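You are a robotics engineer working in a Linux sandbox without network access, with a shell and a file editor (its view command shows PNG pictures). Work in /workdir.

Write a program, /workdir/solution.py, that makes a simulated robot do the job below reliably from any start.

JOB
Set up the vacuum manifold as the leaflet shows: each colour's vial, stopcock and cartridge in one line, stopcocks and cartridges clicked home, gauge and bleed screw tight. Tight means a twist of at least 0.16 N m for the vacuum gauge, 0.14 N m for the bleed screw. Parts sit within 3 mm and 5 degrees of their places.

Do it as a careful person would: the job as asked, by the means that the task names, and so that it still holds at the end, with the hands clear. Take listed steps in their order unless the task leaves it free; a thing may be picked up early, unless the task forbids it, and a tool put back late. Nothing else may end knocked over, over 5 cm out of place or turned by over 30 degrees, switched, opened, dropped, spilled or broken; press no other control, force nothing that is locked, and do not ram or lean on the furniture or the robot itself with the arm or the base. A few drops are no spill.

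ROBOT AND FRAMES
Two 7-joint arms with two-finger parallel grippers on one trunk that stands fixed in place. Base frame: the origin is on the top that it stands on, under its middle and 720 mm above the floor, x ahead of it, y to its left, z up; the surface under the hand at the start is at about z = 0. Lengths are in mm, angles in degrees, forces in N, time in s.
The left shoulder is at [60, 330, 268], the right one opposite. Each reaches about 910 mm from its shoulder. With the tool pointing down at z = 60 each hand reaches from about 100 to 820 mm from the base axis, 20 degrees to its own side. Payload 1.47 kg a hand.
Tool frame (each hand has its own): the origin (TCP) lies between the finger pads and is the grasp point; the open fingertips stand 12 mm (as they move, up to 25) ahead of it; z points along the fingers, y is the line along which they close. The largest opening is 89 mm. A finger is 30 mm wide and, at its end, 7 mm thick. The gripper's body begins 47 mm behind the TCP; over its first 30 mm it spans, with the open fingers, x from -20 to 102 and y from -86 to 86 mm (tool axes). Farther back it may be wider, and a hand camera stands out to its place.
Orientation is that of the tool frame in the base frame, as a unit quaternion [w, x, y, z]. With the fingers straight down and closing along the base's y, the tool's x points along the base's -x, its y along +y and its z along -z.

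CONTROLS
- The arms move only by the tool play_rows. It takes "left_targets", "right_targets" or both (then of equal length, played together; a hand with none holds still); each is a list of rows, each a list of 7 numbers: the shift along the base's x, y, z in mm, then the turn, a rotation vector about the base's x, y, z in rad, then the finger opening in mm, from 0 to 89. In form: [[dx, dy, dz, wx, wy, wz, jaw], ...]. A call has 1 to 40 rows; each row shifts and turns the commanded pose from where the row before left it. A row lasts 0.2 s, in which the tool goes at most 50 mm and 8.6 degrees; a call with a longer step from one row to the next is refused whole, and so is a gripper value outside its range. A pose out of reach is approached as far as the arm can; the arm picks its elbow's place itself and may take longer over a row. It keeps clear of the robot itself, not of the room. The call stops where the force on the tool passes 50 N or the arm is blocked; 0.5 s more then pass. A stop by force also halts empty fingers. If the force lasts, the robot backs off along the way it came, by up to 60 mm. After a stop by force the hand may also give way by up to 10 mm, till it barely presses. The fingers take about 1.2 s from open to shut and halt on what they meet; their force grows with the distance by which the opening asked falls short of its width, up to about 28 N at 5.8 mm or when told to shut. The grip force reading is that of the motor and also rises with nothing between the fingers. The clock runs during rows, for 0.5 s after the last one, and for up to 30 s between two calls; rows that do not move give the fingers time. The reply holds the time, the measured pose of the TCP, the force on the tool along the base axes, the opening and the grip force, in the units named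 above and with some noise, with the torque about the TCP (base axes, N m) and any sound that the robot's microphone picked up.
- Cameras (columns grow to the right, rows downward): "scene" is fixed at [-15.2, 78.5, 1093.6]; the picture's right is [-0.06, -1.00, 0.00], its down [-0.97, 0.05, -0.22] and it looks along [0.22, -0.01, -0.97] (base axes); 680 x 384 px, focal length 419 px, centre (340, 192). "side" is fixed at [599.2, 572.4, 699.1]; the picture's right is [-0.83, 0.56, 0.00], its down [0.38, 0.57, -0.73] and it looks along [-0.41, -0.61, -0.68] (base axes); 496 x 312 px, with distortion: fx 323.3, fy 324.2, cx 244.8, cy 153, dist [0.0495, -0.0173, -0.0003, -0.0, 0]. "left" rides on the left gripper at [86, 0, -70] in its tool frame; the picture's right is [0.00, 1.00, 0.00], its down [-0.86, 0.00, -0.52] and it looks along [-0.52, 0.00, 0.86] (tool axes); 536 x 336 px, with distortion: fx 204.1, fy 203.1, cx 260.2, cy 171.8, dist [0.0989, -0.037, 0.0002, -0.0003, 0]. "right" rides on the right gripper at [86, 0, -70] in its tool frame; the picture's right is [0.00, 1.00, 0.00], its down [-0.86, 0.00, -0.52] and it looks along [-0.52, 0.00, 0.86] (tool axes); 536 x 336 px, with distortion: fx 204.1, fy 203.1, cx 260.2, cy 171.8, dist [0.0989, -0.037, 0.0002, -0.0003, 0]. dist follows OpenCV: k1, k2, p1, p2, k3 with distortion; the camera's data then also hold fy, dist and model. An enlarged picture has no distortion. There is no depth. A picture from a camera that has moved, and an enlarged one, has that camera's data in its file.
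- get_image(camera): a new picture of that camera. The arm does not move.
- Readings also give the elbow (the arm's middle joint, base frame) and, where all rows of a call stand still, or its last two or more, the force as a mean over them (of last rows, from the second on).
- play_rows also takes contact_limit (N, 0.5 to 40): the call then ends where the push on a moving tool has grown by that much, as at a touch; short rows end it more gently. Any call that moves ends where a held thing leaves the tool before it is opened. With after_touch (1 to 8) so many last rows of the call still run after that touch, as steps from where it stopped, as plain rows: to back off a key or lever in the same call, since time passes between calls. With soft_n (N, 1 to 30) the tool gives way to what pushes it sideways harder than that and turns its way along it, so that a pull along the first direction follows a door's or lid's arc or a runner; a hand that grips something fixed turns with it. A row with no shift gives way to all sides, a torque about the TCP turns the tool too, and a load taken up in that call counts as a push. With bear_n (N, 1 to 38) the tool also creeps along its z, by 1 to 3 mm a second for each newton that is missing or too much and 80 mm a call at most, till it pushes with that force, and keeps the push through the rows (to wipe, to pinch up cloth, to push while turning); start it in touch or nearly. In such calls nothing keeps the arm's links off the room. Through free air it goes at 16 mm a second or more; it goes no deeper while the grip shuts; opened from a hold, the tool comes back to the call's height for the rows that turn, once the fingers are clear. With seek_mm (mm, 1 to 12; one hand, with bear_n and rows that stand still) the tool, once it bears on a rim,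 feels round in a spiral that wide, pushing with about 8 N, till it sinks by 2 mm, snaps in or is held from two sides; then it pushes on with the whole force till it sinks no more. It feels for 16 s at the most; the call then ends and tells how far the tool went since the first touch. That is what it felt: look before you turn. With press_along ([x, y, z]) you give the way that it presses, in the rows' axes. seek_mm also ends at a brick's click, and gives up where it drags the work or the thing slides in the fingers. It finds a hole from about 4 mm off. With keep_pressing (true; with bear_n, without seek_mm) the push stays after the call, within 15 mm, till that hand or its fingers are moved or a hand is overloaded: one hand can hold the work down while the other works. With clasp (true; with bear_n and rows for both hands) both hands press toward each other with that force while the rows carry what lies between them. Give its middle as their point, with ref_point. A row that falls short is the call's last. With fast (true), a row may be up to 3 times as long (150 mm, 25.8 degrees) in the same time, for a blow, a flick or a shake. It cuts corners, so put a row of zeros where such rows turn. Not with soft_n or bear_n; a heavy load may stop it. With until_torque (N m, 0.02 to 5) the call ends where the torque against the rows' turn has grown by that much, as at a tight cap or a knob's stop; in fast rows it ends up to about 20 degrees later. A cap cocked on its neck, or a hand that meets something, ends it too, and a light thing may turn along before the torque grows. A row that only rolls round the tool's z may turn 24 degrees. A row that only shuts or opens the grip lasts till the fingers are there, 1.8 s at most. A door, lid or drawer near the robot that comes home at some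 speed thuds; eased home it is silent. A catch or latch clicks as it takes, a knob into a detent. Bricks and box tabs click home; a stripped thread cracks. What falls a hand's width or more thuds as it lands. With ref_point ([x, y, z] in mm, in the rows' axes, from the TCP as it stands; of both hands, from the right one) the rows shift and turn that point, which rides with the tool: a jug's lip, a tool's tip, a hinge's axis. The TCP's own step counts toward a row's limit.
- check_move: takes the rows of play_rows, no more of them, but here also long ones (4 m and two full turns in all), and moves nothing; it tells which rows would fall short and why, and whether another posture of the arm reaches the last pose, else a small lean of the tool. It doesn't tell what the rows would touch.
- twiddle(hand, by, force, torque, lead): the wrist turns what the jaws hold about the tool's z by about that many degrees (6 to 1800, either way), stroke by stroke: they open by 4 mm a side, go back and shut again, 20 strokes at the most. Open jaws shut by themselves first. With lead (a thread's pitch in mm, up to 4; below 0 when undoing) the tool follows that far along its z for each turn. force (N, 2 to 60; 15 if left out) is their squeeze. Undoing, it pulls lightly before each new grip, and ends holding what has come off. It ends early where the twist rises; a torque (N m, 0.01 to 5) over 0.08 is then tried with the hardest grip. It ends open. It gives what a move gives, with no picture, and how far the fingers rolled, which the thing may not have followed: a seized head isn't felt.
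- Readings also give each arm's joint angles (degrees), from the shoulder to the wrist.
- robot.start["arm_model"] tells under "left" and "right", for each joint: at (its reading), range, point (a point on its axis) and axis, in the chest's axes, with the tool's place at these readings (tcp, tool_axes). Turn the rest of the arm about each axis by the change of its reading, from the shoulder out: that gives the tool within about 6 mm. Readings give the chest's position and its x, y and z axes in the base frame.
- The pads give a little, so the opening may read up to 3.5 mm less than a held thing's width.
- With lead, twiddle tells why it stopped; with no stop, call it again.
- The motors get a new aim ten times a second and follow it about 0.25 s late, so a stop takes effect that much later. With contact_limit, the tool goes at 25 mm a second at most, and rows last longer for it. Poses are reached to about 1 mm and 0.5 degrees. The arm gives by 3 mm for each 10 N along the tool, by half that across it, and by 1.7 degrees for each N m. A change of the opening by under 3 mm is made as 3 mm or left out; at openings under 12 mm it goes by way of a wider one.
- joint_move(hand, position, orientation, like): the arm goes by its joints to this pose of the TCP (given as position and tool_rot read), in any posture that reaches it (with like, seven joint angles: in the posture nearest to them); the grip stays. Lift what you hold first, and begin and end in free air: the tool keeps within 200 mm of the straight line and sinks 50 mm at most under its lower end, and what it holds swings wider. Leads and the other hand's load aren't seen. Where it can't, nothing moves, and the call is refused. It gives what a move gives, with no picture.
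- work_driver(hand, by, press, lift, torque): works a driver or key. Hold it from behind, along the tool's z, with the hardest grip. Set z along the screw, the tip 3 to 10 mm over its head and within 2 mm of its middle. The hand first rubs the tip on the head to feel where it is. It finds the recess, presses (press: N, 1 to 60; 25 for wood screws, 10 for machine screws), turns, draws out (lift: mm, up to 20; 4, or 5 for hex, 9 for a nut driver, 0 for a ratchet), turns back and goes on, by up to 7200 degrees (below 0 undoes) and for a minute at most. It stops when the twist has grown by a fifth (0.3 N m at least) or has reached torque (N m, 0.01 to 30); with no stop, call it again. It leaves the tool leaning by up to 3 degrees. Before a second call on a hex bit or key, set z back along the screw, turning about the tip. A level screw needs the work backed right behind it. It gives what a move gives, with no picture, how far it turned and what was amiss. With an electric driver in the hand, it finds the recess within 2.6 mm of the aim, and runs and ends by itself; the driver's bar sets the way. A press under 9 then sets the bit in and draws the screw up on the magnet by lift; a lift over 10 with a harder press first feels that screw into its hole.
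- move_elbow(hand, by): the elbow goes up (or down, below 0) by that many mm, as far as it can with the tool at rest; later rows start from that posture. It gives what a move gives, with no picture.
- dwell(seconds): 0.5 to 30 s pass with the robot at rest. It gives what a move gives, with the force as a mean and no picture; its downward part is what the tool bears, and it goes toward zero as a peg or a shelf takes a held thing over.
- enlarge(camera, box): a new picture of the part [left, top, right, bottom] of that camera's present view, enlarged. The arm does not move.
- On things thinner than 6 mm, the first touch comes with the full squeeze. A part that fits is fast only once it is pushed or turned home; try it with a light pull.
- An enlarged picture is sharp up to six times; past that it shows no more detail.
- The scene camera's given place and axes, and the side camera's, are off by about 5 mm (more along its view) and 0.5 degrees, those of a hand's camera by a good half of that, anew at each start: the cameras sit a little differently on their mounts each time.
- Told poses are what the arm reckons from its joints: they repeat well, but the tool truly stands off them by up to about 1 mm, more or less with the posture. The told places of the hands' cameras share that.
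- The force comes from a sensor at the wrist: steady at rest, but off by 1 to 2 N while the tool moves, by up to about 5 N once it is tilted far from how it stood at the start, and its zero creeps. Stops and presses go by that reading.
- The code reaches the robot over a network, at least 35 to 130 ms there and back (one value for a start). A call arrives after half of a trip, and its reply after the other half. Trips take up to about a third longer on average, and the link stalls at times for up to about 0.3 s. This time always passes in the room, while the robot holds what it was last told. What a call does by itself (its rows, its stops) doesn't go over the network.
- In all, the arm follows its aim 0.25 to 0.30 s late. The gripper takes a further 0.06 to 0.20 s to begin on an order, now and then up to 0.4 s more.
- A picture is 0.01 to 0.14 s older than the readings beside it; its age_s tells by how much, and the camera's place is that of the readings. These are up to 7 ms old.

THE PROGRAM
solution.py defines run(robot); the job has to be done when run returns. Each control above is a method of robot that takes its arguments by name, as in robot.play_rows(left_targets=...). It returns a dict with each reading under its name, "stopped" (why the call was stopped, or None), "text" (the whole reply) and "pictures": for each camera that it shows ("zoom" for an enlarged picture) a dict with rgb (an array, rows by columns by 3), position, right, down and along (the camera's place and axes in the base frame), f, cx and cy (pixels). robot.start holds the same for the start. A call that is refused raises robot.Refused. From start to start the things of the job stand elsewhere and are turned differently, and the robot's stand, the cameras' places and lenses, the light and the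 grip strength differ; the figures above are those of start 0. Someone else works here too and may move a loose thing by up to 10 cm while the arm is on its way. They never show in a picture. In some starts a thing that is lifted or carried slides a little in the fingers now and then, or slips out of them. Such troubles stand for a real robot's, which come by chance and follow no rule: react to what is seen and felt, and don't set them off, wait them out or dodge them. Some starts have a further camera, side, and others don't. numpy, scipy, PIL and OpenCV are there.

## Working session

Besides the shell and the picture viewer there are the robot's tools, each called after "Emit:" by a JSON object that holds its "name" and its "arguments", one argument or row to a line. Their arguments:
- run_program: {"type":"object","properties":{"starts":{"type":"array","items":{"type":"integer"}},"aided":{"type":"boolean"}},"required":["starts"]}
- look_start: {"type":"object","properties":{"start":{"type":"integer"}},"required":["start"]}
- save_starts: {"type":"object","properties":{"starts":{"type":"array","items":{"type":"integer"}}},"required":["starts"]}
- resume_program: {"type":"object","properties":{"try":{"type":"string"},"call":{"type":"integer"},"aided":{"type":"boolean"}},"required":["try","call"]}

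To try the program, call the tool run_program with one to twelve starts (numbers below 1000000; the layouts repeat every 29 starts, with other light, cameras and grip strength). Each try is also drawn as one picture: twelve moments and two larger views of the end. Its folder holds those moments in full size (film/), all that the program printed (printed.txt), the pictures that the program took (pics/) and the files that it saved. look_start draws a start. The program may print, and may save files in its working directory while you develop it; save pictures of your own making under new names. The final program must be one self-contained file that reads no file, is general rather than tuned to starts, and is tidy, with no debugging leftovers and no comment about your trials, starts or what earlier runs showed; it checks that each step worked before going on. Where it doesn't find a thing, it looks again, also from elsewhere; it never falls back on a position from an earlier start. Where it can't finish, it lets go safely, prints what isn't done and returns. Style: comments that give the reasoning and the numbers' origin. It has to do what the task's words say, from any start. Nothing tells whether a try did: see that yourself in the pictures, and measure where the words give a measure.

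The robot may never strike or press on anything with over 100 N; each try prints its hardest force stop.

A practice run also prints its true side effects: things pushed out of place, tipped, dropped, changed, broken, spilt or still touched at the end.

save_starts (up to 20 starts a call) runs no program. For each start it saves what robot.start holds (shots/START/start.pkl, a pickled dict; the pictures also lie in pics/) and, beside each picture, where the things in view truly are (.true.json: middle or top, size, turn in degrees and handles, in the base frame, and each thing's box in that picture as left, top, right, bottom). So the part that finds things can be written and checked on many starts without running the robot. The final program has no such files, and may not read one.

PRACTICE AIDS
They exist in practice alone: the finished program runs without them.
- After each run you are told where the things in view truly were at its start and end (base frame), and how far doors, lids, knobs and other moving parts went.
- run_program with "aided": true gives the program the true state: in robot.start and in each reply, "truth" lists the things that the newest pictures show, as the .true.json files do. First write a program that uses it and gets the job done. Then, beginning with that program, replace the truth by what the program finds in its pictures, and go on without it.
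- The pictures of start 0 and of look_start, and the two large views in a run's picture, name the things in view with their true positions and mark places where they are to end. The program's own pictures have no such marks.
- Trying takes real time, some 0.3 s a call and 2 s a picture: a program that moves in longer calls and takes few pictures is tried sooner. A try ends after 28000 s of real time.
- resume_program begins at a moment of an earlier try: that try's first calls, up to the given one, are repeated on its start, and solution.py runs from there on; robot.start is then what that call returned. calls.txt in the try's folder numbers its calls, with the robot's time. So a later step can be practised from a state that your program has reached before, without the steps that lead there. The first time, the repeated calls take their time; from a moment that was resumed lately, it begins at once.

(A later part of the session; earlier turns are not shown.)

```bash
cd /workdir && ls && wc -l dev/src/*.py && cat /tmp/x1.py
```

```text
dev
pics
runs
shots
solution.py
start0
view
   112 dev/src/01_base.py
   239 dev/src/02_shapes.py
   210 dev/src/03_vision.py
   478 dev/src/04_robot.py
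   561 dev/src/05_scout.py
   282 dev/src/06_plan.py
   373 dev/src/07_job.py
   105 dev/src/09_dev.py
  2360 total

def run(robot):
    for n in ('left','right'): robot.start.setdefault('pictures',{})[n]=robot.get_image(camera=n)['pictures'][n]
    job = Job(robot)
    arm = job.arms[0]
    p0 = arm.pose
    print(np.degrees(arm.joints).round(1), p0[:3,3])
    def text(rows):
        t = robot.check_move(left_targets=rows)['text']
        return ' '.join(l for l in t.split('\n') if not l.startswith(('left_','right_','chest','time','head')))[:330]
    goal = p0 @ frame(55*Z)
    print('long', text(arm.rows(goal, step=200)))
    print('short', text(arm.rows(goal, step=4)))
    print('longer', text(arm.rows(p0 @ frame(70*Z), step=200)))
    # radial probes for several attitudes: how near do the fingertips get?
    base = arm.shoulder*(1,1,0); out = unit((p0[:3,3]-base)*(1,1,0)); tang = np.cross(Z,out)
    for opening in (0, 26):
      arm.opening = opening; arm.set_fingers(opening)
      for lean, side in ((15,0),(25,0),(35,0),(45,0),(55,0),(25,25),(25,-25)):
        res = []
        for roll in (0, 45, 90, 135, 180, 225, 270, 315):
            z = unit(-Z - np.tan(np.radians(lean))*out - np.tan(np.radians(side))*tang)
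            axes = axes_along(z, -out) @ turn(Z, roll)
            def at(r, h=10): return frame(base + r*out + h*Z - finger_reach(opening)*z, axes)
            lead = arm.rows(at(170, 60), at(130), step=200, swivel=30)
            rows = lead + [[*(-3*out).tolist(), 0,0,0, float(opening)]]*22
            t = robot.check_move(left_targets=rows)['text']
            import re
            m = re.search(r'row (\d+)', t) if 'short' in t else None
            k = int(m.group(1)) - len(lead) if m else 99
            why = 'B' if 'body' in t else 'I' if 'itself' in t else '?' if m else ''
            pts = place(at(130-3*max(k-1,0)), hand_shape(opening)[1]) if 0<k<99 else None
            res.append('%s%s%s' % (130-3*(k-1) if 0<k<99 else '--' if k<=0 else '<64', why, '' if pts is None else '/%d' % (norm((pts-base)[:,:2]).min())))
        print(opening, lean, side, res)
```

Emit:
{"name": "resume_program", "arguments": {
  "try": "029_start151",
  "call": 467
}}

```text
start 151: the program ran to its end; ended at 832 s after 119 calls; force stops 0; side effects: none; picture: runs/030_start151/film.png
truly, at the start (base frame, mm): manifold lid middle [171.0, 72.0, 19.0], turned -72.0 degrees; red collection vial middle [349.0, 310.0, 42.0], turned -86.0 degrees; yellow collection vial middle [257.0, 304.0, 42.0], turned -86.0 degrees; green collection vial middle [395.0, 313.0, 42.0], turned -86.0 degrees; blue collection vial middle [303.0, 307.0, 42.0], turned -86.0 degrees; vacuum gauge middle [117.0, -113.0, 19.0], turned 126.0 degrees; bleed screw middle [499.0, -332.0, 15.0], turned 68.0 degrees; red stopcock middle [183.0, -171.0, 6.0], turned -66.0 degrees; yellow stopcock middle [291.0, -439.0, 6.0], turned -48.0 degrees; green stopcock middle [489.0, -222.0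, 5.0], turned -47.0 degrees; blue stopcock middle [167.0, -258.0, 6.0], turned 81.0 degrees; red cartridge middle [425.0, -1.0, 9.0], turned 170.0 degrees; yellow cartridge middle [239.0, -94.0, 9.0], turned -175.0 degrees; green cartridge middle [438.0, -95.0, 9.0], turned 60.0 degrees; blue cartridge middle [234.0, -140.0, 9.0], turned -19.0 degrees; leaflet middle [592.0, 13.0, 133.0], turned -93.0 degrees
truly, at the end (base frame, mm): manifold lid middle [330.0, -40.0, 105.0], turned -90.0 degrees; red collection vial middle [324.0, 24.0, 45.0], turned 37.0 degrees; yellow collection vial middle [323.0, -19.0, 45.0], turned 89.0 degrees; green collection vial middle [324.0, -60.0, 45.0], turned -138.0 degrees; blue collection vial middle [323.0, -103.0, 45.0], turned 12.0 degrees; vacuum gauge middle [324.0, 66.0, 122.0], turned 17.0 degrees; bleed screw middle [324.0, -146.0, 118.0], turned 38.0 degrees; red stopcock middle [183.0, -171.0, 6.0], turned -66.0 degrees; yellow stopcock middle [139.0, 366.0, 5.0], turned 76.0 degrees; green stopcock middle [489.0, -222.0, 5.0], turned -47.0 degrees; blue stopcock middle [167.0, -258.0, 6.0], turned 81.0 degrees; red cartridge middle [425.0, -1.0, 9.0], turned 170.0 degrees; yellow cartridge middle [239.0, -94.0, 9.0], turned -175.0 degrees; green cartridge middle [438.0, -95.0, 9.0], turned 60.0 degrees; blue cartridge middle [234.0, -140.0, 9.0], turned -19.0 degrees; vial holder middle [325.0, 309.0, 13.0], turned -86.0 degrees
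[ -49.8   11.9   43.9  149.1    1.7   76.6 -169.1] [204.5 350.4  59.8]
long left hand would fall short: row 1 (row 1: the arm would meet the robot's body; short by 18.0 mm and 0.0 degrees; no clear posture reaches the last pose from here; it does with the tool turned by [-17.0, -17.0, 17.0] degrees about the base axes)
short left hand would fall short: row 11, 12, 13, 14 (row 11: the arm would meet the robot's body; short by 4.0 mm and 0.0 degrees; no clear posture reaches the last pose from here; it does with the tool turned by [-17.0, -17.0, 17.0] degrees about the base axes)
longer left hand would fall short: row 1 (row 1: the arm would meet the robot's body; short by 34.0 mm and 0.0 degrees; no clear posture reaches the last pose from here)
0 15 0 ['--B', '106?/66', '118B/78', '103B/72', '100B/75', '--?', '--?', '--B']
0 25 0 ['124B/54', '88B/66', '103B/76', '88B/73', '91B/77', '--?', '--?', '115B/86']
0 35 0 ['97B/49', '85B/72', '88B/75', '85B/72', '85B/72', '--?', '--?', '82B/69']
0 45 0 ['79B/53', '79B/68', '79B/74', '82B/71', '82B/71', '--?', '--?', '79B/68']
0 55 0 ['76B/67', '76B/67', '73B/68', '76B/67', '76B/67', '--?', '--?', '73B/64']
0 25 25 ['112B/46', '94B/74', '100B/75', '91B/76', '91B/77', '--?', '97B/72', '106B/48']
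0 25 -25 ['109B/43', '109B/51', '100B/75', '97B/77', '91B/77', '--?', '--?', '--B']
26 15 0 ['--B', '106?/66', '127B/79', '103B/72', '100B/75', '--?', '--?', '--B']
26 25 0 ['124B/54', '100B/74', '106B/71', '100B/77', '88B/75', '--?', '--?', '115B/86']
26 35 0 ['97B/49', '97B/76', '100B/80', '97B/76', '85B/73', '--?', '--?', '94B/73']
26 45 0 ['79B/53', '94B/76', '97B/82', '94B/76', '79B/69', '--?', '--?', '91B/73']
26 55 0 ['76B/68', '94B/79', '91B/79', '94B/79', '76B/68', '--?', '--?', '91B/76']
26 25 25 ['112B/46', '100B/75', '106B/73', '97B/74', '94B/80', '--?', '103B/70', '106B/48']
26 25 -25 ['109B/43', '109B/51', '109B/76', '103B/78', '91B/77', '--?', '--?', '--B']
```

```bash
cd /workdir && python dev/build.py && cat dev/src/01_base.py dev/src/02_shapes.py
```

```text
"""Set up the vacuum manifold in the leaflet's order: vials, lid, gauge and bleed screw,
stopcocks, cartridges.

Each thing is a small model of boxes and cylinders. The same models are fitted to the edges in
the hand cameras' pictures and keep the hands clear of the room. A part that stands is taken from
above and set in at once; one that lies is taken across its side and passed to the other hand,
which holds it from its top. Lengths are in mm, angles in degrees, forces in N.
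"""
import contextlib
import copy
import heapq
import itertools
from types import SimpleNamespace

import cv2
import numpy as np
from scipy.spatial.transform import Rotation

X, Y, Z = np.eye(3)


class Setback(Exception):
    """A step did not work out; the part is looked for and tried anew."""
    blame = 1       # how far it counts against the way the part is held


class NoWay(Setback):
    """An arm can't get to where it should."""
    blame = 0.5


class Moved(Setback):
    """The manifold isn't where the plan had it."""
    blame = 0


# ---------------------------------------------------------------------------------------------
# Poses, as 4 x 4 matrices, and a search
# ---------------------------------------------------------------------------------------------

def norm(v):
    return np.linalg.norm(v, axis=-1)


def unit(v):
    v = np.asarray(v, float)
    return v / np.maximum(norm(v), 1e-9)[..., None]


def turn(axis, degrees):
    return Rotation.from_rotvec(unit(axis) * np.radians(degrees)).as_matrix()


def angle(a, b):
    return np.degrees(np.arccos(np.clip(np.sum(unit(a) * unit(b), -1), -1, 1)))


def frame(origin=(0, 0, 0), axes=np.eye(3)):
    pose = np.eye(4)
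    pose[:3, :3], pose[:3, 3] = axes, origin
    return pose


def inverse(pose):
    return frame(-pose[:3, :3].T @ pose[:3, 3], pose[:3, :3].T)


def place(pose, points):
    return np.asarray(points, float) @ pose[:3, :3].T + pose[:3, 3]


def shifted(pose, step):
    return frame(pose[:3, 3] + step, pose[:3, :3])


def axes_along(z, x=(0.8, 0.6, 0.01)):
    """Axes with this z and with their x as near to the given one as can be."""
    y = unit(np.cross(z, x))
    return np.stack([np.cross(y, unit(z)), y, unit(z)], 1)


def pointing_down(yaw, lean=0):
    """Tool axes. At yaw 0 the camera is on the robot's side; a lean lifts the camera's side."""
    return turn(Z, yaw) @ np.diag([-1.0, 1, -1]) @ turn(Y, lean)


def levelled(pose, height):
    """The pose stood upright at this height, with its heading kept."""
    return frame([*pose[:2, 3], height], axes_along(Z, pose[:3, 0]))



def cheapest(options, patience=150000):
    """The best of many options, of which only the promising ones are worked out; or None.

    Each option is a generator that yields its costs one by one, the quickly known first; a cost
    below 0 counts as none. It ends by returning its plan, a list of finer options, or nothing if
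    it proves impossible.
    """
    order = itertools.count()
    queue = [(0, next(order), option) for option in options]
    while queue and next(order) < patience:
        cost, rank, option = heapq.heappop(queue)
        try:
            heapq.heappush(queue, (cost + max(next(option), 0), rank, option))
        except StopIteration as end:
            if isinstance(end.value, SimpleNamespace):
                end.value.cost = cost
                return end.value
            for finer in end.value or ():
                heapq.heappush(queue, (cost, next(order), finer))
    return None

# ---------------------------------------------------------------------------------------------
# Shapes
# ---------------------------------------------------------------------------------------------

COLOURS = ("red", "yellow", "green", "blue")
LOOKS = COLOURS + ("white", "dark", "any")      # how a solid stands out from what is behind it

# Which stretch of a rim shows as an edge: where it bounds the solid's outline, where it faces
# the camera (a painted band's end), or wherever it is in sight (a face unlike its sides).
OUTLINE, NEAR, WHOLE = range(3)


class Solid:
    """A box, or a cylinder along z, in its thing's frame."""

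    def __init__(self, x, y, z, look=None, rims=(OUTLINE, OUTLINE), round_=False, clear=False):
        low, high = np.array([x, y, z], float).T
        self.middle, self.half = (low + high) / 2, (high - low) / 2
        self.look, self.rims, self.round, self.clear = look, rims, round_, clear

    def moved(self, step):
        twin = copy.copy(self)
        twin.middle = self.middle + step
        return twin

    def distance(self, points):
        """Signed distance from the surface, below 0 inside."""
        q = np.abs(points - self.middle)
        if self.round:
            q = np.stack([np.hypot(q[..., 0], q[..., 1]), q[..., 2]], -1) - self.half[1:]
        else:
            q = q - self.half
        return norm(np.maximum(q, 0)) + np.minimum(q.max(-1), 0)

    def crossing(self, points, rays):
        """Where each line enters and leaves; 0.3 mm is shaved off so that own edges miss."""
        p, half = points - self.middle, np.maximum(self.half - 0.3, 1e-3)
        rays = np.where(np.abs(rays) < 1e-6, 1e-6, rays)
        ends = (-half - p) / rays, (half - p) / rays
        enter, leave = np.minimum(*ends).max(-1), np.maximum(*ends).min(-1)
        if self.round:
            a = (rays[:, :2] ** 2).sum(1)
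            b = (p[:, :2] * rays[:, :2]).sum(1) / a
            chord = np.sqrt(np.maximum(b * b - ((p[:, :2] ** 2).sum(1) - half[0] ** 2) / a, 0))
            enter, leave = np.maximum(enter, -b - chord), np.minimum(leave, -b + chord)
        return enter, leave

    def surface(self, spacing):
        counts = np.ceil(2 * self.half / spacing).astype(int) + 1
        grid = np.array(list(itertools.product(*[np.linspace(-1, 1, n) for n in counts])))
        grid = grid[np.abs(grid).max(1) > 0.999]
        if self.round:
            grid[:, :2] = unit(grid[:, :2]) * np.abs(grid[:, :2]).max(1, keepdims=True)
        return self.middle + grid * self.half

    def edges(self):
        """Edge samples: point, tangent, the two faces' normals, the outward way, the rule."""
        def spread(half):
            count = int(np.clip(half / 2, 1, 10))
            return (np.arange(count) + 0.5) / count * 2 * half - half

        def around(count):
            return [turn(Z, 360 * k / count)[:, 0] for k in range(count)]

        if self.round:
            radius, half = self.half[1:]
            walls = [(r * radius, r) for r in around(int(np.clip(2 * radius, 6, 30)))]
            posts = [(r * radius, turn(Z, -7.5) @ r, turn(Z, 7.5) @ r) for r in around(24)]
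        else:
            half, sides = self.half[2], [X, Y, -X, -Y]
            walls = [(n * self.half + t * s, n) for n, t in zip(sides, sides[1:] + sides)
                     for s in spread(abs(t @ self.half))]
            posts = [((a + b) * self.half, a, b) for a, b in zip(sides, sides[1:] + sides)]
        for end, rule in zip((-Z, Z), self.rims):
            for point, normal in walls if rule is not None else ():
                out = {OUTLINE: normal + end, NEAR: end, WHOLE: normal}[rule]
                yield self.middle + point + end * half, np.cross(Z, normal), normal, end, out, rule
        for point, a, b in posts if half > 1.5 else ():
            for s in spread(half):
                yield self.middle + point + s * Z, Z, a, b, a + b, OUTLINE


def cylinder(radius, z, look=None, rims=(OUTLINE, OUTLINE), at=(0, 0), clear=False):
    x, y = ((c - radius, c + radius) for c in at)
    return Solid(x, y, z, look, rims, True, clear)


class Shape:
    """Solids that move as one."""

    def __init__(self, *solids):
        self.solids = solids
        corners = np.array([s.middle + k * s.half for s in solids for k in (-1, 1)])
        self.middle = (corners.min(0) + corners.max(0)) / 2
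        self.radius = norm(corners.max(0) - self.middle)
        rows = [(*e, LOOKS.index(s.look)) for s in solids if s.look for e in s.edges()]
        self.edges = [np.array(column) for column in zip(*rows)]

    def distance(self, points):
        return np.min([s.distance(points) for s in self.solids], 0)

    def surface(self, spacing):
        return np.concatenate([s.surface(spacing) for s in self.solids])

    def hides(self, points, rays, looks):
        """No edge shows behind a solid, nor in front of one of its own colour."""
        hidden = np.zeros(len(points), bool)
        for solid in self.solids:
            if not solid.clear:
                enter, leave = solid.crossing(points, rays)
                alike = solid.look in COLOURS and looks == LOOKS.index(solid.look)
                hidden |= (enter < leave) & ((leave > 0) | alike)
        return hidden


class Thing:
    def __init__(self, name, shape, pose=None):
        self.name, self.shape, self.pose = name, shape, pose

    @property
    def middle(self):
        return place(self.pose, self.shape.middle)

    def distance(self, points):
        return self.shape.distance(place(inverse(self.pose), points))


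# All sizes below were measured in pictures. The tank and the lid share one frame: x runs from the
# gauge's end to the bleed screw's, y toward the handle, and the places lie in one line 6 mm off
# the middle, 42 mm apart.
LINE = {name: np.array([42.0 * k - 105, -6, 0])
        for k, name in enumerate(("gauge",) + COLOURS + ("bleed",))}
RING_HEIGHT = 41
LID_HEIGHT = 86         # the tank is 92 high and the lid's skirt sinks 6 into it
PORT_HEIGHT = 25        # over the lid's underside

TANK = Shape(
    *[Solid((-122, 122), y, (0, 92), clear=True) for y in ((-38, -35), (35, 38))],
    *[Solid(x, (-38, 38), (0, 92), clear=True) for x in ((-122, -119), (119, 122))],
    Solid((-92, 92), (-29, 17), (0, RING_HEIGHT)),
    *[cylinder(16, (RING_HEIGHT,) * 2, c, (None, WHOLE), LINE[c][:2]) for c in COLOURS])
LID = Shape(
    Solid((-118, 118), (-34, 34), (0, 6)),
    Solid((-125, 125), (-41, 41), (6, 14), "white", (None, OUTLINE)),
    Solid((-19, 19), (26, 36), (14, 38)),
    cylinder(8.8, (16, PORT_HEIGHT), "yellow", at=LINE["gauge"][:2]),
    cylinder(7.4, (16, PORT_HEIGHT), "dark", at=LINE["bleed"][:2]),
    *[cylinder(7.2, (15, PORT_HEIGHT - 1), c, at=LINE[c][:2]) for c in COLOURS])
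FITTINGS_HOLDER = Shape(
    Solid((-95, 95), (-85, 85), (0, 16), "dark"),
    *[cylinder(r, (16, 16), "dark", (None, WHOLE), (x, y)) for x, y, r in
      [(-40, -62, 5.4), (40, -62, 3.8)] + [(x, y, 2.6) for x in (-69, -23, 23, 69) for y in (0, 55)]])
VIAL_HOLDER = Shape(Solid((-95, 95), (-20, 20), (0, 25), "dark"))
LEVER = Shape(cylinder(6.5, (7, 28)), Solid((9.5, 11.7), (-1.8, 1.8), (8.6, 24.2), "white"))      # a stopcock's
# A leaflet's frame lies in its face, with x along the foot and y up the slope.
LEAFLET = Shape(Solid((-210, 210), (0, 298), (0, 0), "white", (None, WHOLE)),
                Solid((-215, 215), (0, 303), (-130, 0), clear=True))
LEAFLET_SLOPE = 63


class Part(Thing):
    """A part that is set in. Its frame starts at its lower tip, with z up its axis.

    length: from tip to top.
    spot:   how far up the axis the patch lies by which it is noticed in a picture.
    rests:  the ways it can rest: its axes, and the tip's height (below 0 where it is in a hole).
    grips:  the stretches of the axis that are fit to be held, each with its width.
    head:   how far the fingers reach over its top when they set it in.
    seat:   the tip's height over the bench when it is home.
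    mouth:  how far above that the tip meets its hole.
    spins:  the turns about its axis, in the tank's frame, that the leaflet allows.
    """

    def __init__(self, kind, colour=None):
        self.kind, self.colour = kind, colour
        self.line = LINE.get(colour or kind, np.zeros(3))
        self.stem = np.zeros(3)         # a point on the line along which it is held
        self.spins = range(0, 360, 15)
        self.leads = []                 # where else it may be, if it isn't at its pose
        upright, upside_down = np.eye(3), turn(X, 180)
        if kind == "vial":
            shape = Shape(cylinder(7.8, (0, 20), clear=True),
                          cylinder(7.9, (20, 43), "any", (None, None), clear=True),
                          cylinder(8.3, (43.2, 69.2), colour, (NEAR, NEAR)),
                          cylinder(7.9, (72, 74), "any", (None, WHOLE), clear=True))
            self.length, self.spot, self.head = 74, 59, 17
            self.rests = [(upright, 5), (turn(X, 90), 8)]
            self.grips = [(5, 74, 16)]
            self.seat, self.mouth = 8, 33
        elif kind == "stopcock":
            shape = Shape(cylinder(2, (0.4, 7), colour, (OUTLINE, None)),
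                          cylinder(6.5, (7, 28), colour),
                          Solid((6.5, 9), (-2.5, 2.5), (11, 17)),
                          LEVER.solids[1])
            self.length, self.spot, self.head = 28, 16.5, 10
            # It rolls until the lever meets the bench, 20 degrees below the level.
            self.rests = [(turn(X, 90) @ turn(Z, roll), 6.5) for roll in (-20, 200)] + [(upright, -7)]
            self.grips = [(7, 28, 18)]
            self.seat, self.mouth = 104, 7
            self.spins = [-90]          # the lever, along x, faces away from the lid's handle
        elif kind == "cartridge":
            shape = Shape(cylinder(1.8, (0.4, 7), "white", (OUTLINE, None)),
                          cylinder(5, (7, 12)),
                          cylinder(7.75, (12, 35), "white", (None, None)),
                          cylinder(8.1, (35.2, 66.5), colour, (NEAR, NEAR)),
                          cylinder(7.75, (67, 70.5)),
                          cylinder(10.5, (70.5, 73), "white"))
            self.length, self.spot, self.head = 73, 51, 15
            self.rests = [(turn(X, 87.3), 7.2), (upside_down, 73), (upright, -8)]
            self.grips = [(13, 70, 16), (70.5, 73, 21)]
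            self.seat, self.mouth = 125, 7
        elif kind == "gauge":
            shape = Shape(cylinder(4.5, (0, 9), "yellow", (OUTLINE, None)),
                          cylinder(8.7, (8.4, 17), "yellow", (OUTLINE, None)),
                          cylinder(19.9, (17.5, 36), "dark"),
                          cylinder(18.3, (36, 36.4), "white", (None, WHOLE)))
            self.length, self.spot, self.head = 37, 32, 13
            self.rests = [(upright, 0), (turn(X, 90), 20), (upside_down, 37), (upright, -8)]
            self.grips = [(9, 16, 18), (19, 36, 40)]
            self.seat, self.mouth = 103.5, 7.5
        elif kind == "bleed":
            shape = Shape(cylinder(2.6, (0.5, 8.3), "any", (OUTLINE, None)),
                          cylinder(7.6, (7.9, 16.5), "any", (WHOLE, None)),
                          cylinder(11.8, (16.1, 30), "any", (WHOLE, WHOLE)))
            self.length, self.spot, self.head = 30, 26, 11
            self.rests = [(upright, 0), (turn(X, 90), 12), (turn(X, 62), 2.3), (upside_down, 30), (upright, -8)]
            self.grips = [(8.5, 15.5, 16), (16.5, 30, 24)]
            self.seat, self.mouth = 103.5, 7.5
        else:       # the lid, which is held by its handle
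            shape, self.stem = LID, 31 * Y
            self.length, self.spot, self.head = 38, 21, 17
            self.rests = [(upright, 0)]
            self.grips = [(15, 38, 10)]
            self.seat, self.mouth = LID_HEIGHT, 6
            self.spins = [0]
        self.skin = shape.surface(5 if kind == "lid" else 2)
        titles = {"gauge": "vacuum gauge", "bleed": "bleed screw", "lid": "manifold lid"}
        super().__init__(titles.get(kind, f"{colour} {kind}"), shape)
```

```bash
cd /workdir && cat dev/src/04_robot.py
```

```text
# ---------------------------------------------------------------------------------------------
# The robot: hands, arms and cameras
# ---------------------------------------------------------------------------------------------

CAMERA_PLACE = np.array([86.3, 0, -70.3])       # in the tool's frame
HAND_SHAPES = {}


def finger_reach(opening):
    """How far the fingertips stand ahead of the TCP; each finger swings on a 55 mm link."""
    return np.sqrt(55 ** 2 - (max(opening - 18, 0) / 2) ** 2) - 29.5


def hand_shape(opening):
    """The hand at this opening in the tool's frame, and points on its surface."""
    opening = round(opening)
    if opening not in HAND_SHAPES:
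        pad, tip, knuckle = opening / 2, finger_reach(opening), 56 + 0.34 * opening
        fingers = [Solid((-width, width), sorted((side * inner, side * outer)), (tip - far, tip - near))
                   for side in (-1, 1) for width, inner, outer, near, far in (
                       (15, pad, pad + 7, 0, 16), (16, pad, pad + 13, 16, 34),
                       (16, pad, pad + 18, 34, 70), (8, pad + 18, pad + 31, 42, 58),
                       (8, pad + 18, knuckle, 58, 95))]
        body = [Solid((-23, 23), (-53, 53), (-80, -47)), Solid((-33, 33), (-54, 54), (-150, -80)),
                Solid((-53, -33), (-20, 20), (-140, -78)),                  # the cable's socket
                Solid((70, 112), (-24, 24), (-104, -50), clear=True),       # the camera
                Solid((33, 70), (-10, 10), (-135, -95), clear=True)]        # and its bracket
        points = np.concatenate([s.surface(7.6) for s in fingers] + [s.surface(16) for s in body])
        HAND_SHAPES[opening] = Shape(*fingers, *body), points
    return HAND_SHAPES[opening]


class Room:
    """What is known to stand on the bench."""

    def __init__(self):
        # The trunk is a foot, a plate and a mast that leans back by 16 degrees.
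        self.things = [
            Thing("trunk", Shape(cylinder(46, (0, 90)), Solid((-115, 73), (-33, 33), (84, 110))), frame()),
            Thing("mast", Shape(Solid((-18, 18), (-28, 28), (0, 950))), frame((0, 0, 105), turn(Y, -16)))]

    def distance(self, points, skip=(), within=40):
        """Each point's distance from the nearest thing, cut off at within."""
        nearest = np.full(points.shape[:-1], float(within))
        for thing in self.things:
            if thing.pose is not None and thing not in skip:
                near = norm(points - thing.middle) < thing.shape.radius + within
                if near.any():
                    nearest[near] = np.minimum(nearest[near], thing.distance(points[near]))
        return nearest


class Camera:
    def __init__(self, arm, lens):
        self.arm, self.lens = arm, lens
        self.size = np.array(lens["rgb"].shape[1::-1])
        self.correction = np.eye(4)     # from its told place to its true one
        self.gains = None

    def balance(self, rgb):
        """Gains that take the colour cast out; the first view is mostly of the blue-grey bench."""
        if self.gains is None:
            bench = np.median(rgb, (0, 1))
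            self.gains = np.float32(bench.mean() / bench * (0.94, 1, 1.04))
        return self.gains

    def enlarge(self, middle, zoom):
        size = self.size / zoom
        corner = np.clip(middle - size / 2, 0, self.size - size)
        box = [int(v) for v in (*corner, *(corner + size))]
        reply = self.arm.robot.enlarge(camera=self.arm.name, box=box)
        keep_truth(reply)  # DEV
        return reply["pictures"]["zoom"]

    def panorama(self):
        """All that lies above the fingers in the picture, at about 1 mm a pixel from 500 mm."""
        return View([self.enlarge(self.size * (u, v), 2.5)
                     for v in (0.2, 0.53) for u in (0.2, 0.5, 0.8)], self)

    def look(self, point, span):
        """A view that is span mm high where the point is."""
        lens, tool = self.lens, self.arm.pose
        mount = frame(CAMERA_PLACE, turn(Y, -31.2) @ turn(Z, 90))
        p = place(inverse(tool @ mount), point)
        flat = p[:2] / max(p[2], 1)
        spread = min(flat @ flat, 2)
        k1, k2 = lens["dist"][:2] if "dist" in lens else (0, 0)
        middle = lens["f"] * flat * (1 + k1 * spread + k2 * spread ** 2) + (lens["cx"], lens["cy"])
        zoom = np.clip(self.size[1] * p[2] / (lens["f"] * span), 1.05, 6)
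        return View([self.enlarge(middle, zoom)], self)


def spin(radians, axis):
    return Rotation.from_rotvec(np.multiply.outer(radians, axis)).as_matrix()


class Arm:
    # The links as arm_model gives them, each in the frame of the joint before it, mm.
    UPPER, FORE, HAND = np.array([[52.5, 0, 293], [-77.5, 0, 342.5], [-76, 0, 246.8]])
    FLIP = np.diag([-1.0, -1, 1])
    # Balls that cover the arm: four from the shoulder to the elbow, four down the forearm, the
    # wrist, and two behind the hand.
    RADII = np.array([72, 62, 62, 72, 55, 50, 48, 48, 56, 46, 44])
    ENDS, END_RADII = np.array([(0, 0, -95), CAMERA_PLACE]), (55, 35)      # the gripper's body and the camera
    HIGH = 100          # joint moves keep the hand this high, over anything small and unnoticed
    SHORT = 0.8         # rad: over so short a way, rows and joint moves take the links about alike

    def __init__(self, robot, name, room, readings):
        self.robot, self.name, self.room, self.readings = robot, name, room, readings
        model = robot.start["arm_model"][name]
        self.shoulder = np.array(robot.start["chest position"]) + model["point"][0]
        self.side = np.sign(self.shoulder[1])
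        self.resting_place = self.shoulder * (1, 1, 0) + (170, self.side * 380, 400)     # out of all views
        self.limits = np.radians(model["range"])
        # Folded farther than this, the elbow or the wrist would meet the arm itself; and with the
        # upper arm leaning farther back, joint_move tends to pick quite another posture.
        self.limits[1, 0], self.limits[3, 1], self.limits[5, 1] = np.radians([-62, 171, 142])
        # The left arm counts its four rolling joints the other way round.
        self.signs = np.array([-self.side, 1] * 3 + [-self.side])
        # The column and its cable socket, with the few mm that the controller keeps from them.
        self.base = Thing("base", Shape(cylinder(66, (0, 24)), cylinder(71, (24, 330)),
                                        Solid((-105, 0), (-40, 40), (0, 85))),
                          frame(self.shoulder * (1, 1, 0)))
        room.things.append(self.base)
        self.camera = Camera(self, robot.start["pictures"][name])
        self.opening = min(self.gap, 89)
        self.other = None
        self.load = self.grip = None        # the part in the hand, and its pose in the tool's frame

    # -- readings

    def read(self, key):
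        return np.array(self.readings[f"{self.name}_{key}"], float)

    @property
    def pose(self):
        return frame(self.read("position"), Rotation.from_quat(np.roll(self.read("tool_rot"), -1)).as_matrix())

    @property
    def joints(self):
        return np.radians(self.read("joint angles")) * self.signs

    @property
    def gap(self):
        return float(self.read("finger_gap"))

    def call(self, control, **arguments):
        try:
            reply = getattr(self.robot, control)(**arguments)
        except self.robot.Refused as refusal:
            raise NoWay(f"{control} was refused: {refusal}") from None
        self.readings.update(reply)
        trace(self, control, arguments, reply)  # DEV
        return reply

    # -- kinematics

    def forward(self, q):
        """The tool's pose and the balls' middles, for one posture or many."""
        upper = spin(q[..., 0], Z) @ spin(q[..., 1], Y) @ spin(q[..., 2], Z)
        fore = upper @ spin(q[..., 3], Y)
        hand = fore @ spin(q[..., 4], Z) @ spin(q[..., 5], Y)
        elbow = self.shoulder + upper @ self.UPPER
        wrist = elbow + fore @ self.FORE
        tool = np.tile(np.eye(4), q.shape[:-1] + (1, 1))
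        tool[..., :3, :3], tool[..., :3, 3] = hand @ spin(q[..., 6], Z) @ self.FLIP, wrist + hand @ self.HAND
        balls = ([self.shoulder + upper[..., 2] * k for k in (0, 100, 200)] + [elbow]
                 + [wrist - fore[..., 2] * k for k in (300, 225, 150, 75, 0)]
                 + [tool[..., :3, 3] - hand[..., 2] * k for k in (250, 185)])
        return tool, np.stack(balls, -2)

    def solutions(self, tool):
        """All postures for a pose: with the last joint given, the other six follow in closed form."""
        q7 = np.radians(np.arange(-168, 169, 2.0))
        hand = tool[:3, :3] @ self.FLIP @ spin(-q7, Z)
        span, pivot = tool[:3, 3] - hand @ self.HAND - self.shoulder, hand[:, :, 1]
        a, b = norm(self.UPPER), norm(self.FORE)
        found = []
        with np.errstate(invalid="ignore", divide="ignore"):
            # The elbow's angle follows from the wrist's distance. The forearm then has to lie
            # square to the sixth joint's axis, which leaves two ways.
            q4 = (np.arccos(np.clip((norm(span) ** 2 - a * a - b * b) / (2 * a * b), -1, 1))
                  + np.arctan2(*self.UPPER[::2]) - np.arctan2(*self.FORE[::2]))
            inner = spin(-q4, Y) @ self.UPPER + self.FORE
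            flat = span - (span * pivot).sum(1)[:, None] * pivot
            cosine = np.where(norm(span) < a + b - 8, inner[:, 2] / norm(flat), np.nan)[:, None]
            for way, over in itertools.product((1, -1), repeat=2):
                z = cosine * unit(flat) + way * np.sqrt(1 - cosine ** 2) * np.cross(pivot, unit(flat))
                x = (span - inner[:, 2:] * z) / inner[:, :1]
                fore = np.stack([x, np.cross(z, x), z], -1)
                u, w = fore @ spin(-q4, Y), fore.transpose(0, 2, 1) @ hand
                found.append(np.stack([
                    np.arctan2(over * u[:, 1, 2], over * u[:, 0, 2]), over * np.arccos(u[:, 2, 2]),
                    np.arctan2(over * u[:, 2, 1], -over * u[:, 2, 0]), q4,
                    np.arctan2(-w[:, 0, 1], w[:, 1, 1]), np.arctan2(-w[:, 2, 0], w[:, 2, 2]), q7], 1))
        q = np.concatenate(found)
        return q[(self.slack(q) > np.radians(5)).all(1)]

    def slack(self, q):
        return np.minimum(q - self.limits[:, 0], self.limits[:, 1] - q)

    def link_clearance(self, q, beside=None):
        """For each posture, how far the links stay from the room, from the arm's own upper part
        and from the other arm, if that one's posture is given."""
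        tool, balls = self.forward(q)
        room = self.room.distance(balls, (self.base, self.load), 100) - self.RADII
        column = self.base.distance(balls[:, 6:]) - self.RADII[6:]
        ends = tool[:, None, :3, 3] + self.ENDS @ tool[:, :3, :3].transpose(0, 2, 1)
        lower, radii = np.concatenate([balls[:, 7:], ends], 1), np.r_[self.RADII[7:], self.END_RADII]
        own = norm(lower[:, :, None] - balls[:, None, :3]) - radii[:, None] - self.RADII[:3]
        # The controller refuses to bring the hand within a further 60 mm of the other arm's column.
        gaps = [room.min(1), column.min(1), own.min((1, 2)), (balls[..., 2] - self.RADII).min(1) - 20,
                (self.other.base.distance(lower) - radii).min(1) - 60]
        if beside is not None:
            tool, others = self.other.forward(beside)
            others, radii = np.r_[others, place(tool, self.ENDS)], np.r_[self.RADII, self.END_RADII]
            gaps.append((norm(balls[:, :, None] - others) - self.RADII[:, None] - radii).min((1, 2)) - 15)
        return np.min(gaps, 0)

    def posture(self, tool, like=None, beside=None):
        """The best clear posture for a pose, or None. Like another, or else the least contorted."""
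        q = self.solutions(tool)
        if len(q):
            if like is None:
                cost = self.strain(q) + 0.15 * np.abs(q - self.joints).max(1)
            else:
                cost = norm(q - like)
            q = q[np.argsort(cost)][:150]
            q = q[self.link_clearance(q, beside) > 0]
        return q[0] if len(q) else None

    def strain(self, q):
        """Low with the elbow up, the forearm unrolled and every joint well within its range."""
        tight, sideways = np.maximum(0.45 - self.slack(q), 0), np.sin(q[..., 1]) * np.sin(q[..., 2])
        return 0.6 * q[..., 2] ** 2 + 2 * sideways ** 2 + 0.3 * q[..., 4] ** 2 + 4 * (tight ** 2).sum(-1)

    def postures(self, tools, beside=None):
        """Postures along a short way through these poses, each near the one before; or None."""
        chain = [self.posture(tools[0], None, beside)]
        for tool in tools[1:]:
            if chain[-1] is not None:
                q = self.posture(tool, chain[-1], beside)
                chain.append(q if q is not None and np.abs(q - chain[-1]).max() < 0.9 else None)
        return None if chain[-1] is None else chain

    def outline(self):
        """Points on the hand and on what it holds, in the tool's frame."""
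        points = hand_shape(self.gap)[1]
        return np.r_[points, place(self.grip, self.load.shape.surface(12))] if self.load else points

    def bodies(self):
        """The hand and what it holds, where they are now."""
        hand = Thing("hand", hand_shape(self.gap)[0], self.pose)
        return [hand, Thing("load", self.load.shape, hand.pose @ self.grip)] if self.load else [hand]

    def clearance_from(self, points):
        """How far these points stay from this arm as it stands, with its hand and load."""
        gaps = [(norm(points[:, None] - self.forward(self.joints)[1]) - self.RADII).min()]
        if norm(points - self.read("position")).min() < 220:
            gaps += [body.distance(points).min() for body in self.bodies()]
        return min(gaps)

    # -- moves by the joints

    def sweep(self, q, outline, berth):
        """For each posture in turn: the clearance of the whole arm, and the hand's lowest point."""
        links = self.link_clearance(q, self.other.joints) + 15
        for tool, gap in zip(self.forward(q)[0], links):
            points = place(tool, outline)
            yield min(gap, self.room.distance(points, within=25).min(),
                      self.other.clearance_from(points[::3]) - berth), points[:, 2].min()

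    def stations(self, q, rolls, count):
        """Postures to go by, near this one: raised, drawn in, tucked in high up, and chance ones."""
        tool, chance = self.forward(q)[0], np.random.default_rng(0)
        outward = (tool[:3, 3] - self.shoulder) * (1, 1, 0)
        steps = [rise * Z + draw * (unit(outward) * 380 - outward) for rise in (60, 140, 260) for draw in (0, 0.6)]
        steps += list(chance.uniform((-90, -90, 30), (90, 90, 200), (count // 3, 3)))
        found = [self.posture(shifted(tool, step), q) for step in steps]
        found += [np.array([np.arctan2(outward[1], outward[0]), -0.6, 0, 2.15, 0, 1.59, roll]) for roll in rolls]
        found += list(q + chance.normal(0, 0.35, (count, 7)))
        # High up, or with the tool pointing up, joint_move is apt to refuse.
        return [v for v in found if v is not None and self.slack(v).min() > 0.05
                and (self.forward(v)[0][2, 2:] < (0.1, 500)).all()]

    def route(self, goal, berth, declined, margin, count):
        """Postures that lead to the goal on straight lines in joint space, or None."""
        start, outline = self.joints, self.outline()
        gaps, lows = zip(*self.sweep(np.array([start, goal]), outline, berth))
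        if gaps[1] < 3:
            return None

        def clear(a, b):
            if np.abs(b - a).max() > self.SHORT and any(norm(b - q) < 0.3 for q in declined):
                return False
            count = int(norm(np.diff(self.forward(np.linspace(a, b, 6))[0][:, :3, 3], axis=0)).sum() / 18
                        + np.abs(b - a).max() / 0.15) + 3
            q = np.linspace(a, b, count)
            q = q[np.argsort(np.abs(np.arange(count) - count / 2) % 4, kind="stable")]
            # An end that lies close to something lowers the demands, but only in its own vicinity.
            away = np.stack([norm(q - start), norm(q - goal)], 1)
            need_gap = np.minimum((np.array(gaps) - 1 + 20 * away).min(1), margin)
            need_low = np.minimum((np.array(lows) - 3 + 60 * away).min(1), self.HIGH)
            return all(gap >= g and low >= h for (gap, low), g, h in
                       zip(self.sweep(q, outline, berth), need_gap, need_low))

        if clear(start, goal):
            return [goal]
        stations = [goal] + [q for end in (start, goal)
                             for q in self.stations(end, (start[6], goal[6]), count) if clear(q, q)]
        waiting = set(range(len(stations)))

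        def leg(way, k):
            yield norm(stations[k] - way[-1]) + norm(goal - stations[k]) - norm(goal - way[-1]) + 0.3 * (k > 0)
            if k not in waiting or not clear(way[-1], stations[k]):
                return None
            waiting.remove(k)
            way = way + [stations[k]]
            return [leg(way, j) for j in waiting] if k else SimpleNamespace(way=way[1:])

        plan = cheapest(leg([start], k) for k in range(1, len(stations)))
        return plan and plan.way

    def travel(self, goal):
        """Go to a posture. The other arm makes way where it comes near and holds nothing."""
        if not (self.other.load or self.other.parked):
            try:
                return self.take_route(goal, 60)
            except NoWay:
                self.other.park()
        self.take_route(goal)

    def take_route(self, goal, berth=10):
        """Follow a route, and work out another where the controller doesn't keep to it."""
        declined, target = [], self.forward(goal)[0]
        for _ in range(5):
            # A roomy way if there is one, or else a closer search for one that will just do.
            route = self.route(goal, berth, declined, 14, 12) or berth < 60 and self.route(goal, berth, declined, 7, 30)
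            if not route:
                break
            declined += [next((q for q in route if not self.swing(q)), goal)]
            if norm(place(inverse(target) @ self.pose, 100 * np.eye(3)) - 100 * np.eye(3)).max() < 10:
                return
        raise NoWay(f"the {self.name} arm has no clear way")

    def swing(self, goal):
        """A joint move, in halves where it would stray more than joint_move allows; says whether
        the arm ended in about this posture."""
        start = self.joints
        way = self.forward(np.linspace(start, goal, 9))[0]
        tips, span = way[:, :3, 3], np.abs(goal - start).max()
        if (norm(tips - np.linspace(tips[0], tips[-1], 9)).max() > 150
                or tips[:, 2].min() < tips[[0, -1], 2].min() - 35):
            return self.swing((start + goal) / 2) and self.swing(goal)
        if span < 0.005:
            return True
        try:
            reply = self.call("joint_move", hand=self.name, position=tips[-1].tolist(),
                              orientation=np.roll(Rotation.from_matrix(way[-1, :3, :3]).as_quat(), 1).tolist(),
                              like=(np.degrees(goal) * self.signs).tolist())
            if reply["stopped"]:
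                raise Setback(f"the {self.name} arm was stopped on its way: {reply['stopped']}")
        except NoWay:
            # What is refused whole often goes piece by piece. Rows go nearer to the robot than
            # joint moves, but leave the elbow to the controller, so they serve only for a short way.
            note('REFUSED', self.name, np.degrees(start).round(), np.degrees(goal).round(), tips[-1], way[-1, :3, 2], 'other', np.degrees(self.other.joints).round())  # DEV
            if span > self.SHORT:
                return self.swing((start + goal) / 2) and self.swing(goal)
            if not self.reaches(*way[1:]):
                return False
            self.glide(*way[1:], step=45)
        return np.abs(self.joints - goal).max() < 0.45

    @property
    def parked(self):
        return norm(self.pose[:3, 3] - self.resting_place) < 20

    def park(self):
        """Swing out to the arm's own side, if there is a way."""
        options = [self.posture(frame(self.resting_place, pointing_down(yaw))) for yaw in range(0, 360, 45)]
        options = sorted((q for q in options if q is not None), key=lambda q: np.abs(q - self.joints).max() + self.strain(q))
        for q in options[:3]:
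            with contextlib.suppress(NoWay):
                if not self.parked:
                    self.take_route(q)

    # -- moves along lines

    def rows(self, *goals, step=25, swivel=7):
        """Rows that lead through these poses, none longer than step or turning more than swivel."""
        rows = []
        for start, goal in zip((self.pose,) + goals, goals):
            shift = goal[:3, 3] - start[:3, 3]
            twist = Rotation.from_matrix(goal[:3, :3] @ start[:3, :3].T).as_rotvec()
            count = int(max(norm(shift) / step, np.degrees(norm(twist)) / swivel)) + 1
            rows += [[*(shift / count).tolist(), *(twist / count).tolist(), float(self.opening)]] * count
        return rows

    def play(self, rows, **options):
        return self.call("play_rows", **{f"{self.name}_targets": rows}, **options)

    def reaches(self, *goals):
        """Whether the controller can take the tool through these poses on straight lines."""
        rows = self.rows(*goals, step=200, swivel=60)
        return "short" not in self.call("check_move", **{f"{self.name}_targets": rows})["text"]

    def glide(self, *goals, step=25):
        rows = self.rows(*goals, step=step)
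        for k in range(0, len(rows), 40):
            reply = self.play(rows[k:k + 40])
            if reply["stopped"]:
                raise Setback(f"the {self.name} hand was stopped: {reply['stopped']}")

    def approach(self, plan):
        """Come down a plan's way as far as its last pose but one, with the other arm well clear."""
        points = np.r_[self.forward(plan.posture)[1], place(plan.way[0], self.outline()[::5])]
        if not self.other.load and self.other.clearance_from(points) < 120:
            self.other.park()
        self.travel(plan.posture)
        if not self.reaches(*plan.way[1::-1]):
            raise NoWay(f"the {self.name} arm can't reach all the way")
        self.glide(plan.way[1])

    def withdraw(self):
        """Leave a tight place, upward or back along the tool, whichever leaves more room."""
        outline, way = self.outline(), [self.pose]

        def gap(tool):
            return self.room.distance(place(tool, outline)).min()

        while len(way) < 14 and (gap(way[-1]) < 14 or place(way[-1], outline)[:, 2].min() < 50):
            steps = [shifted(way[-1], 14 * unit(Z - k * way[0][:3, 2])) for k in (0, 1, 1000)]
            gaps = [min(gap(step), 8) - 0.3 * k for k, step in enumerate(steps)]
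            way.append(steps[np.argmax(gaps)])
        if way[1:]:
            self.glide(*way[1:])

    def feel(self, goal, limit=4):
        """Go gently till something is touched; gives how far from the goal the tool stopped.

        A stop takes 0.25 s to act, so the last 10 mm, where a touch is likely, are taken slowly.
        """
        step = goal[:3, 3] - self.pose[:3, 3]
        last = unit(step) * min(norm(step), 10)
        rows = self.rows(shifted(goal, -last), step=max(4, norm(step) / 30))
        self.play(rows + [[*(last / 6).tolist(), 0, 0, 0, float(self.opening)]] * 6, contact_limit=limit)
        return norm(goal[:3, 3] - self.pose[:3, 3])

    def nudge(self, step):
        self.play([[*np.asarray(step, float).tolist(), 0, 0, 0, float(self.opening)]])

    def press(self, force, unloaded, **options):
        """Creep straight down till the hand bears this force; gives what the replies said.

        The hand gives way to a side force of a third of that, so a chamfer can guide the part in.
        """
        text = ""
        for _ in range(4):
            reply = self.play([[0, 0, 0, 0, 0, 0, float(self.opening)]] * 10, bear_n=force,
                              press_along=[0, 0, -1], **(options or dict(soft_n=max(force / 3, 2))))
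            text += reply["text"]
            if (self.read("ft_force") - unloaded)[2] > 0.7 * force or reply["stopped"]:
                break
        return text

    def ease(self, unloaded):
        """Take a push off again, or the hand would spring forward on letting go."""
        for _ in range(3):
            force = self.read("ft_force") - unloaded
            if force[2] < 2.5:
                break
            self.nudge((force - Z) * (0.1, 0.1, 0.25))      # a little under the arm's give, in mm per N

    def set_fingers(self, opening):
        self.opening = min(opening, 89)
        self.play([[0, 0, 0, 0, 0, 0, float(self.opening)]])
```

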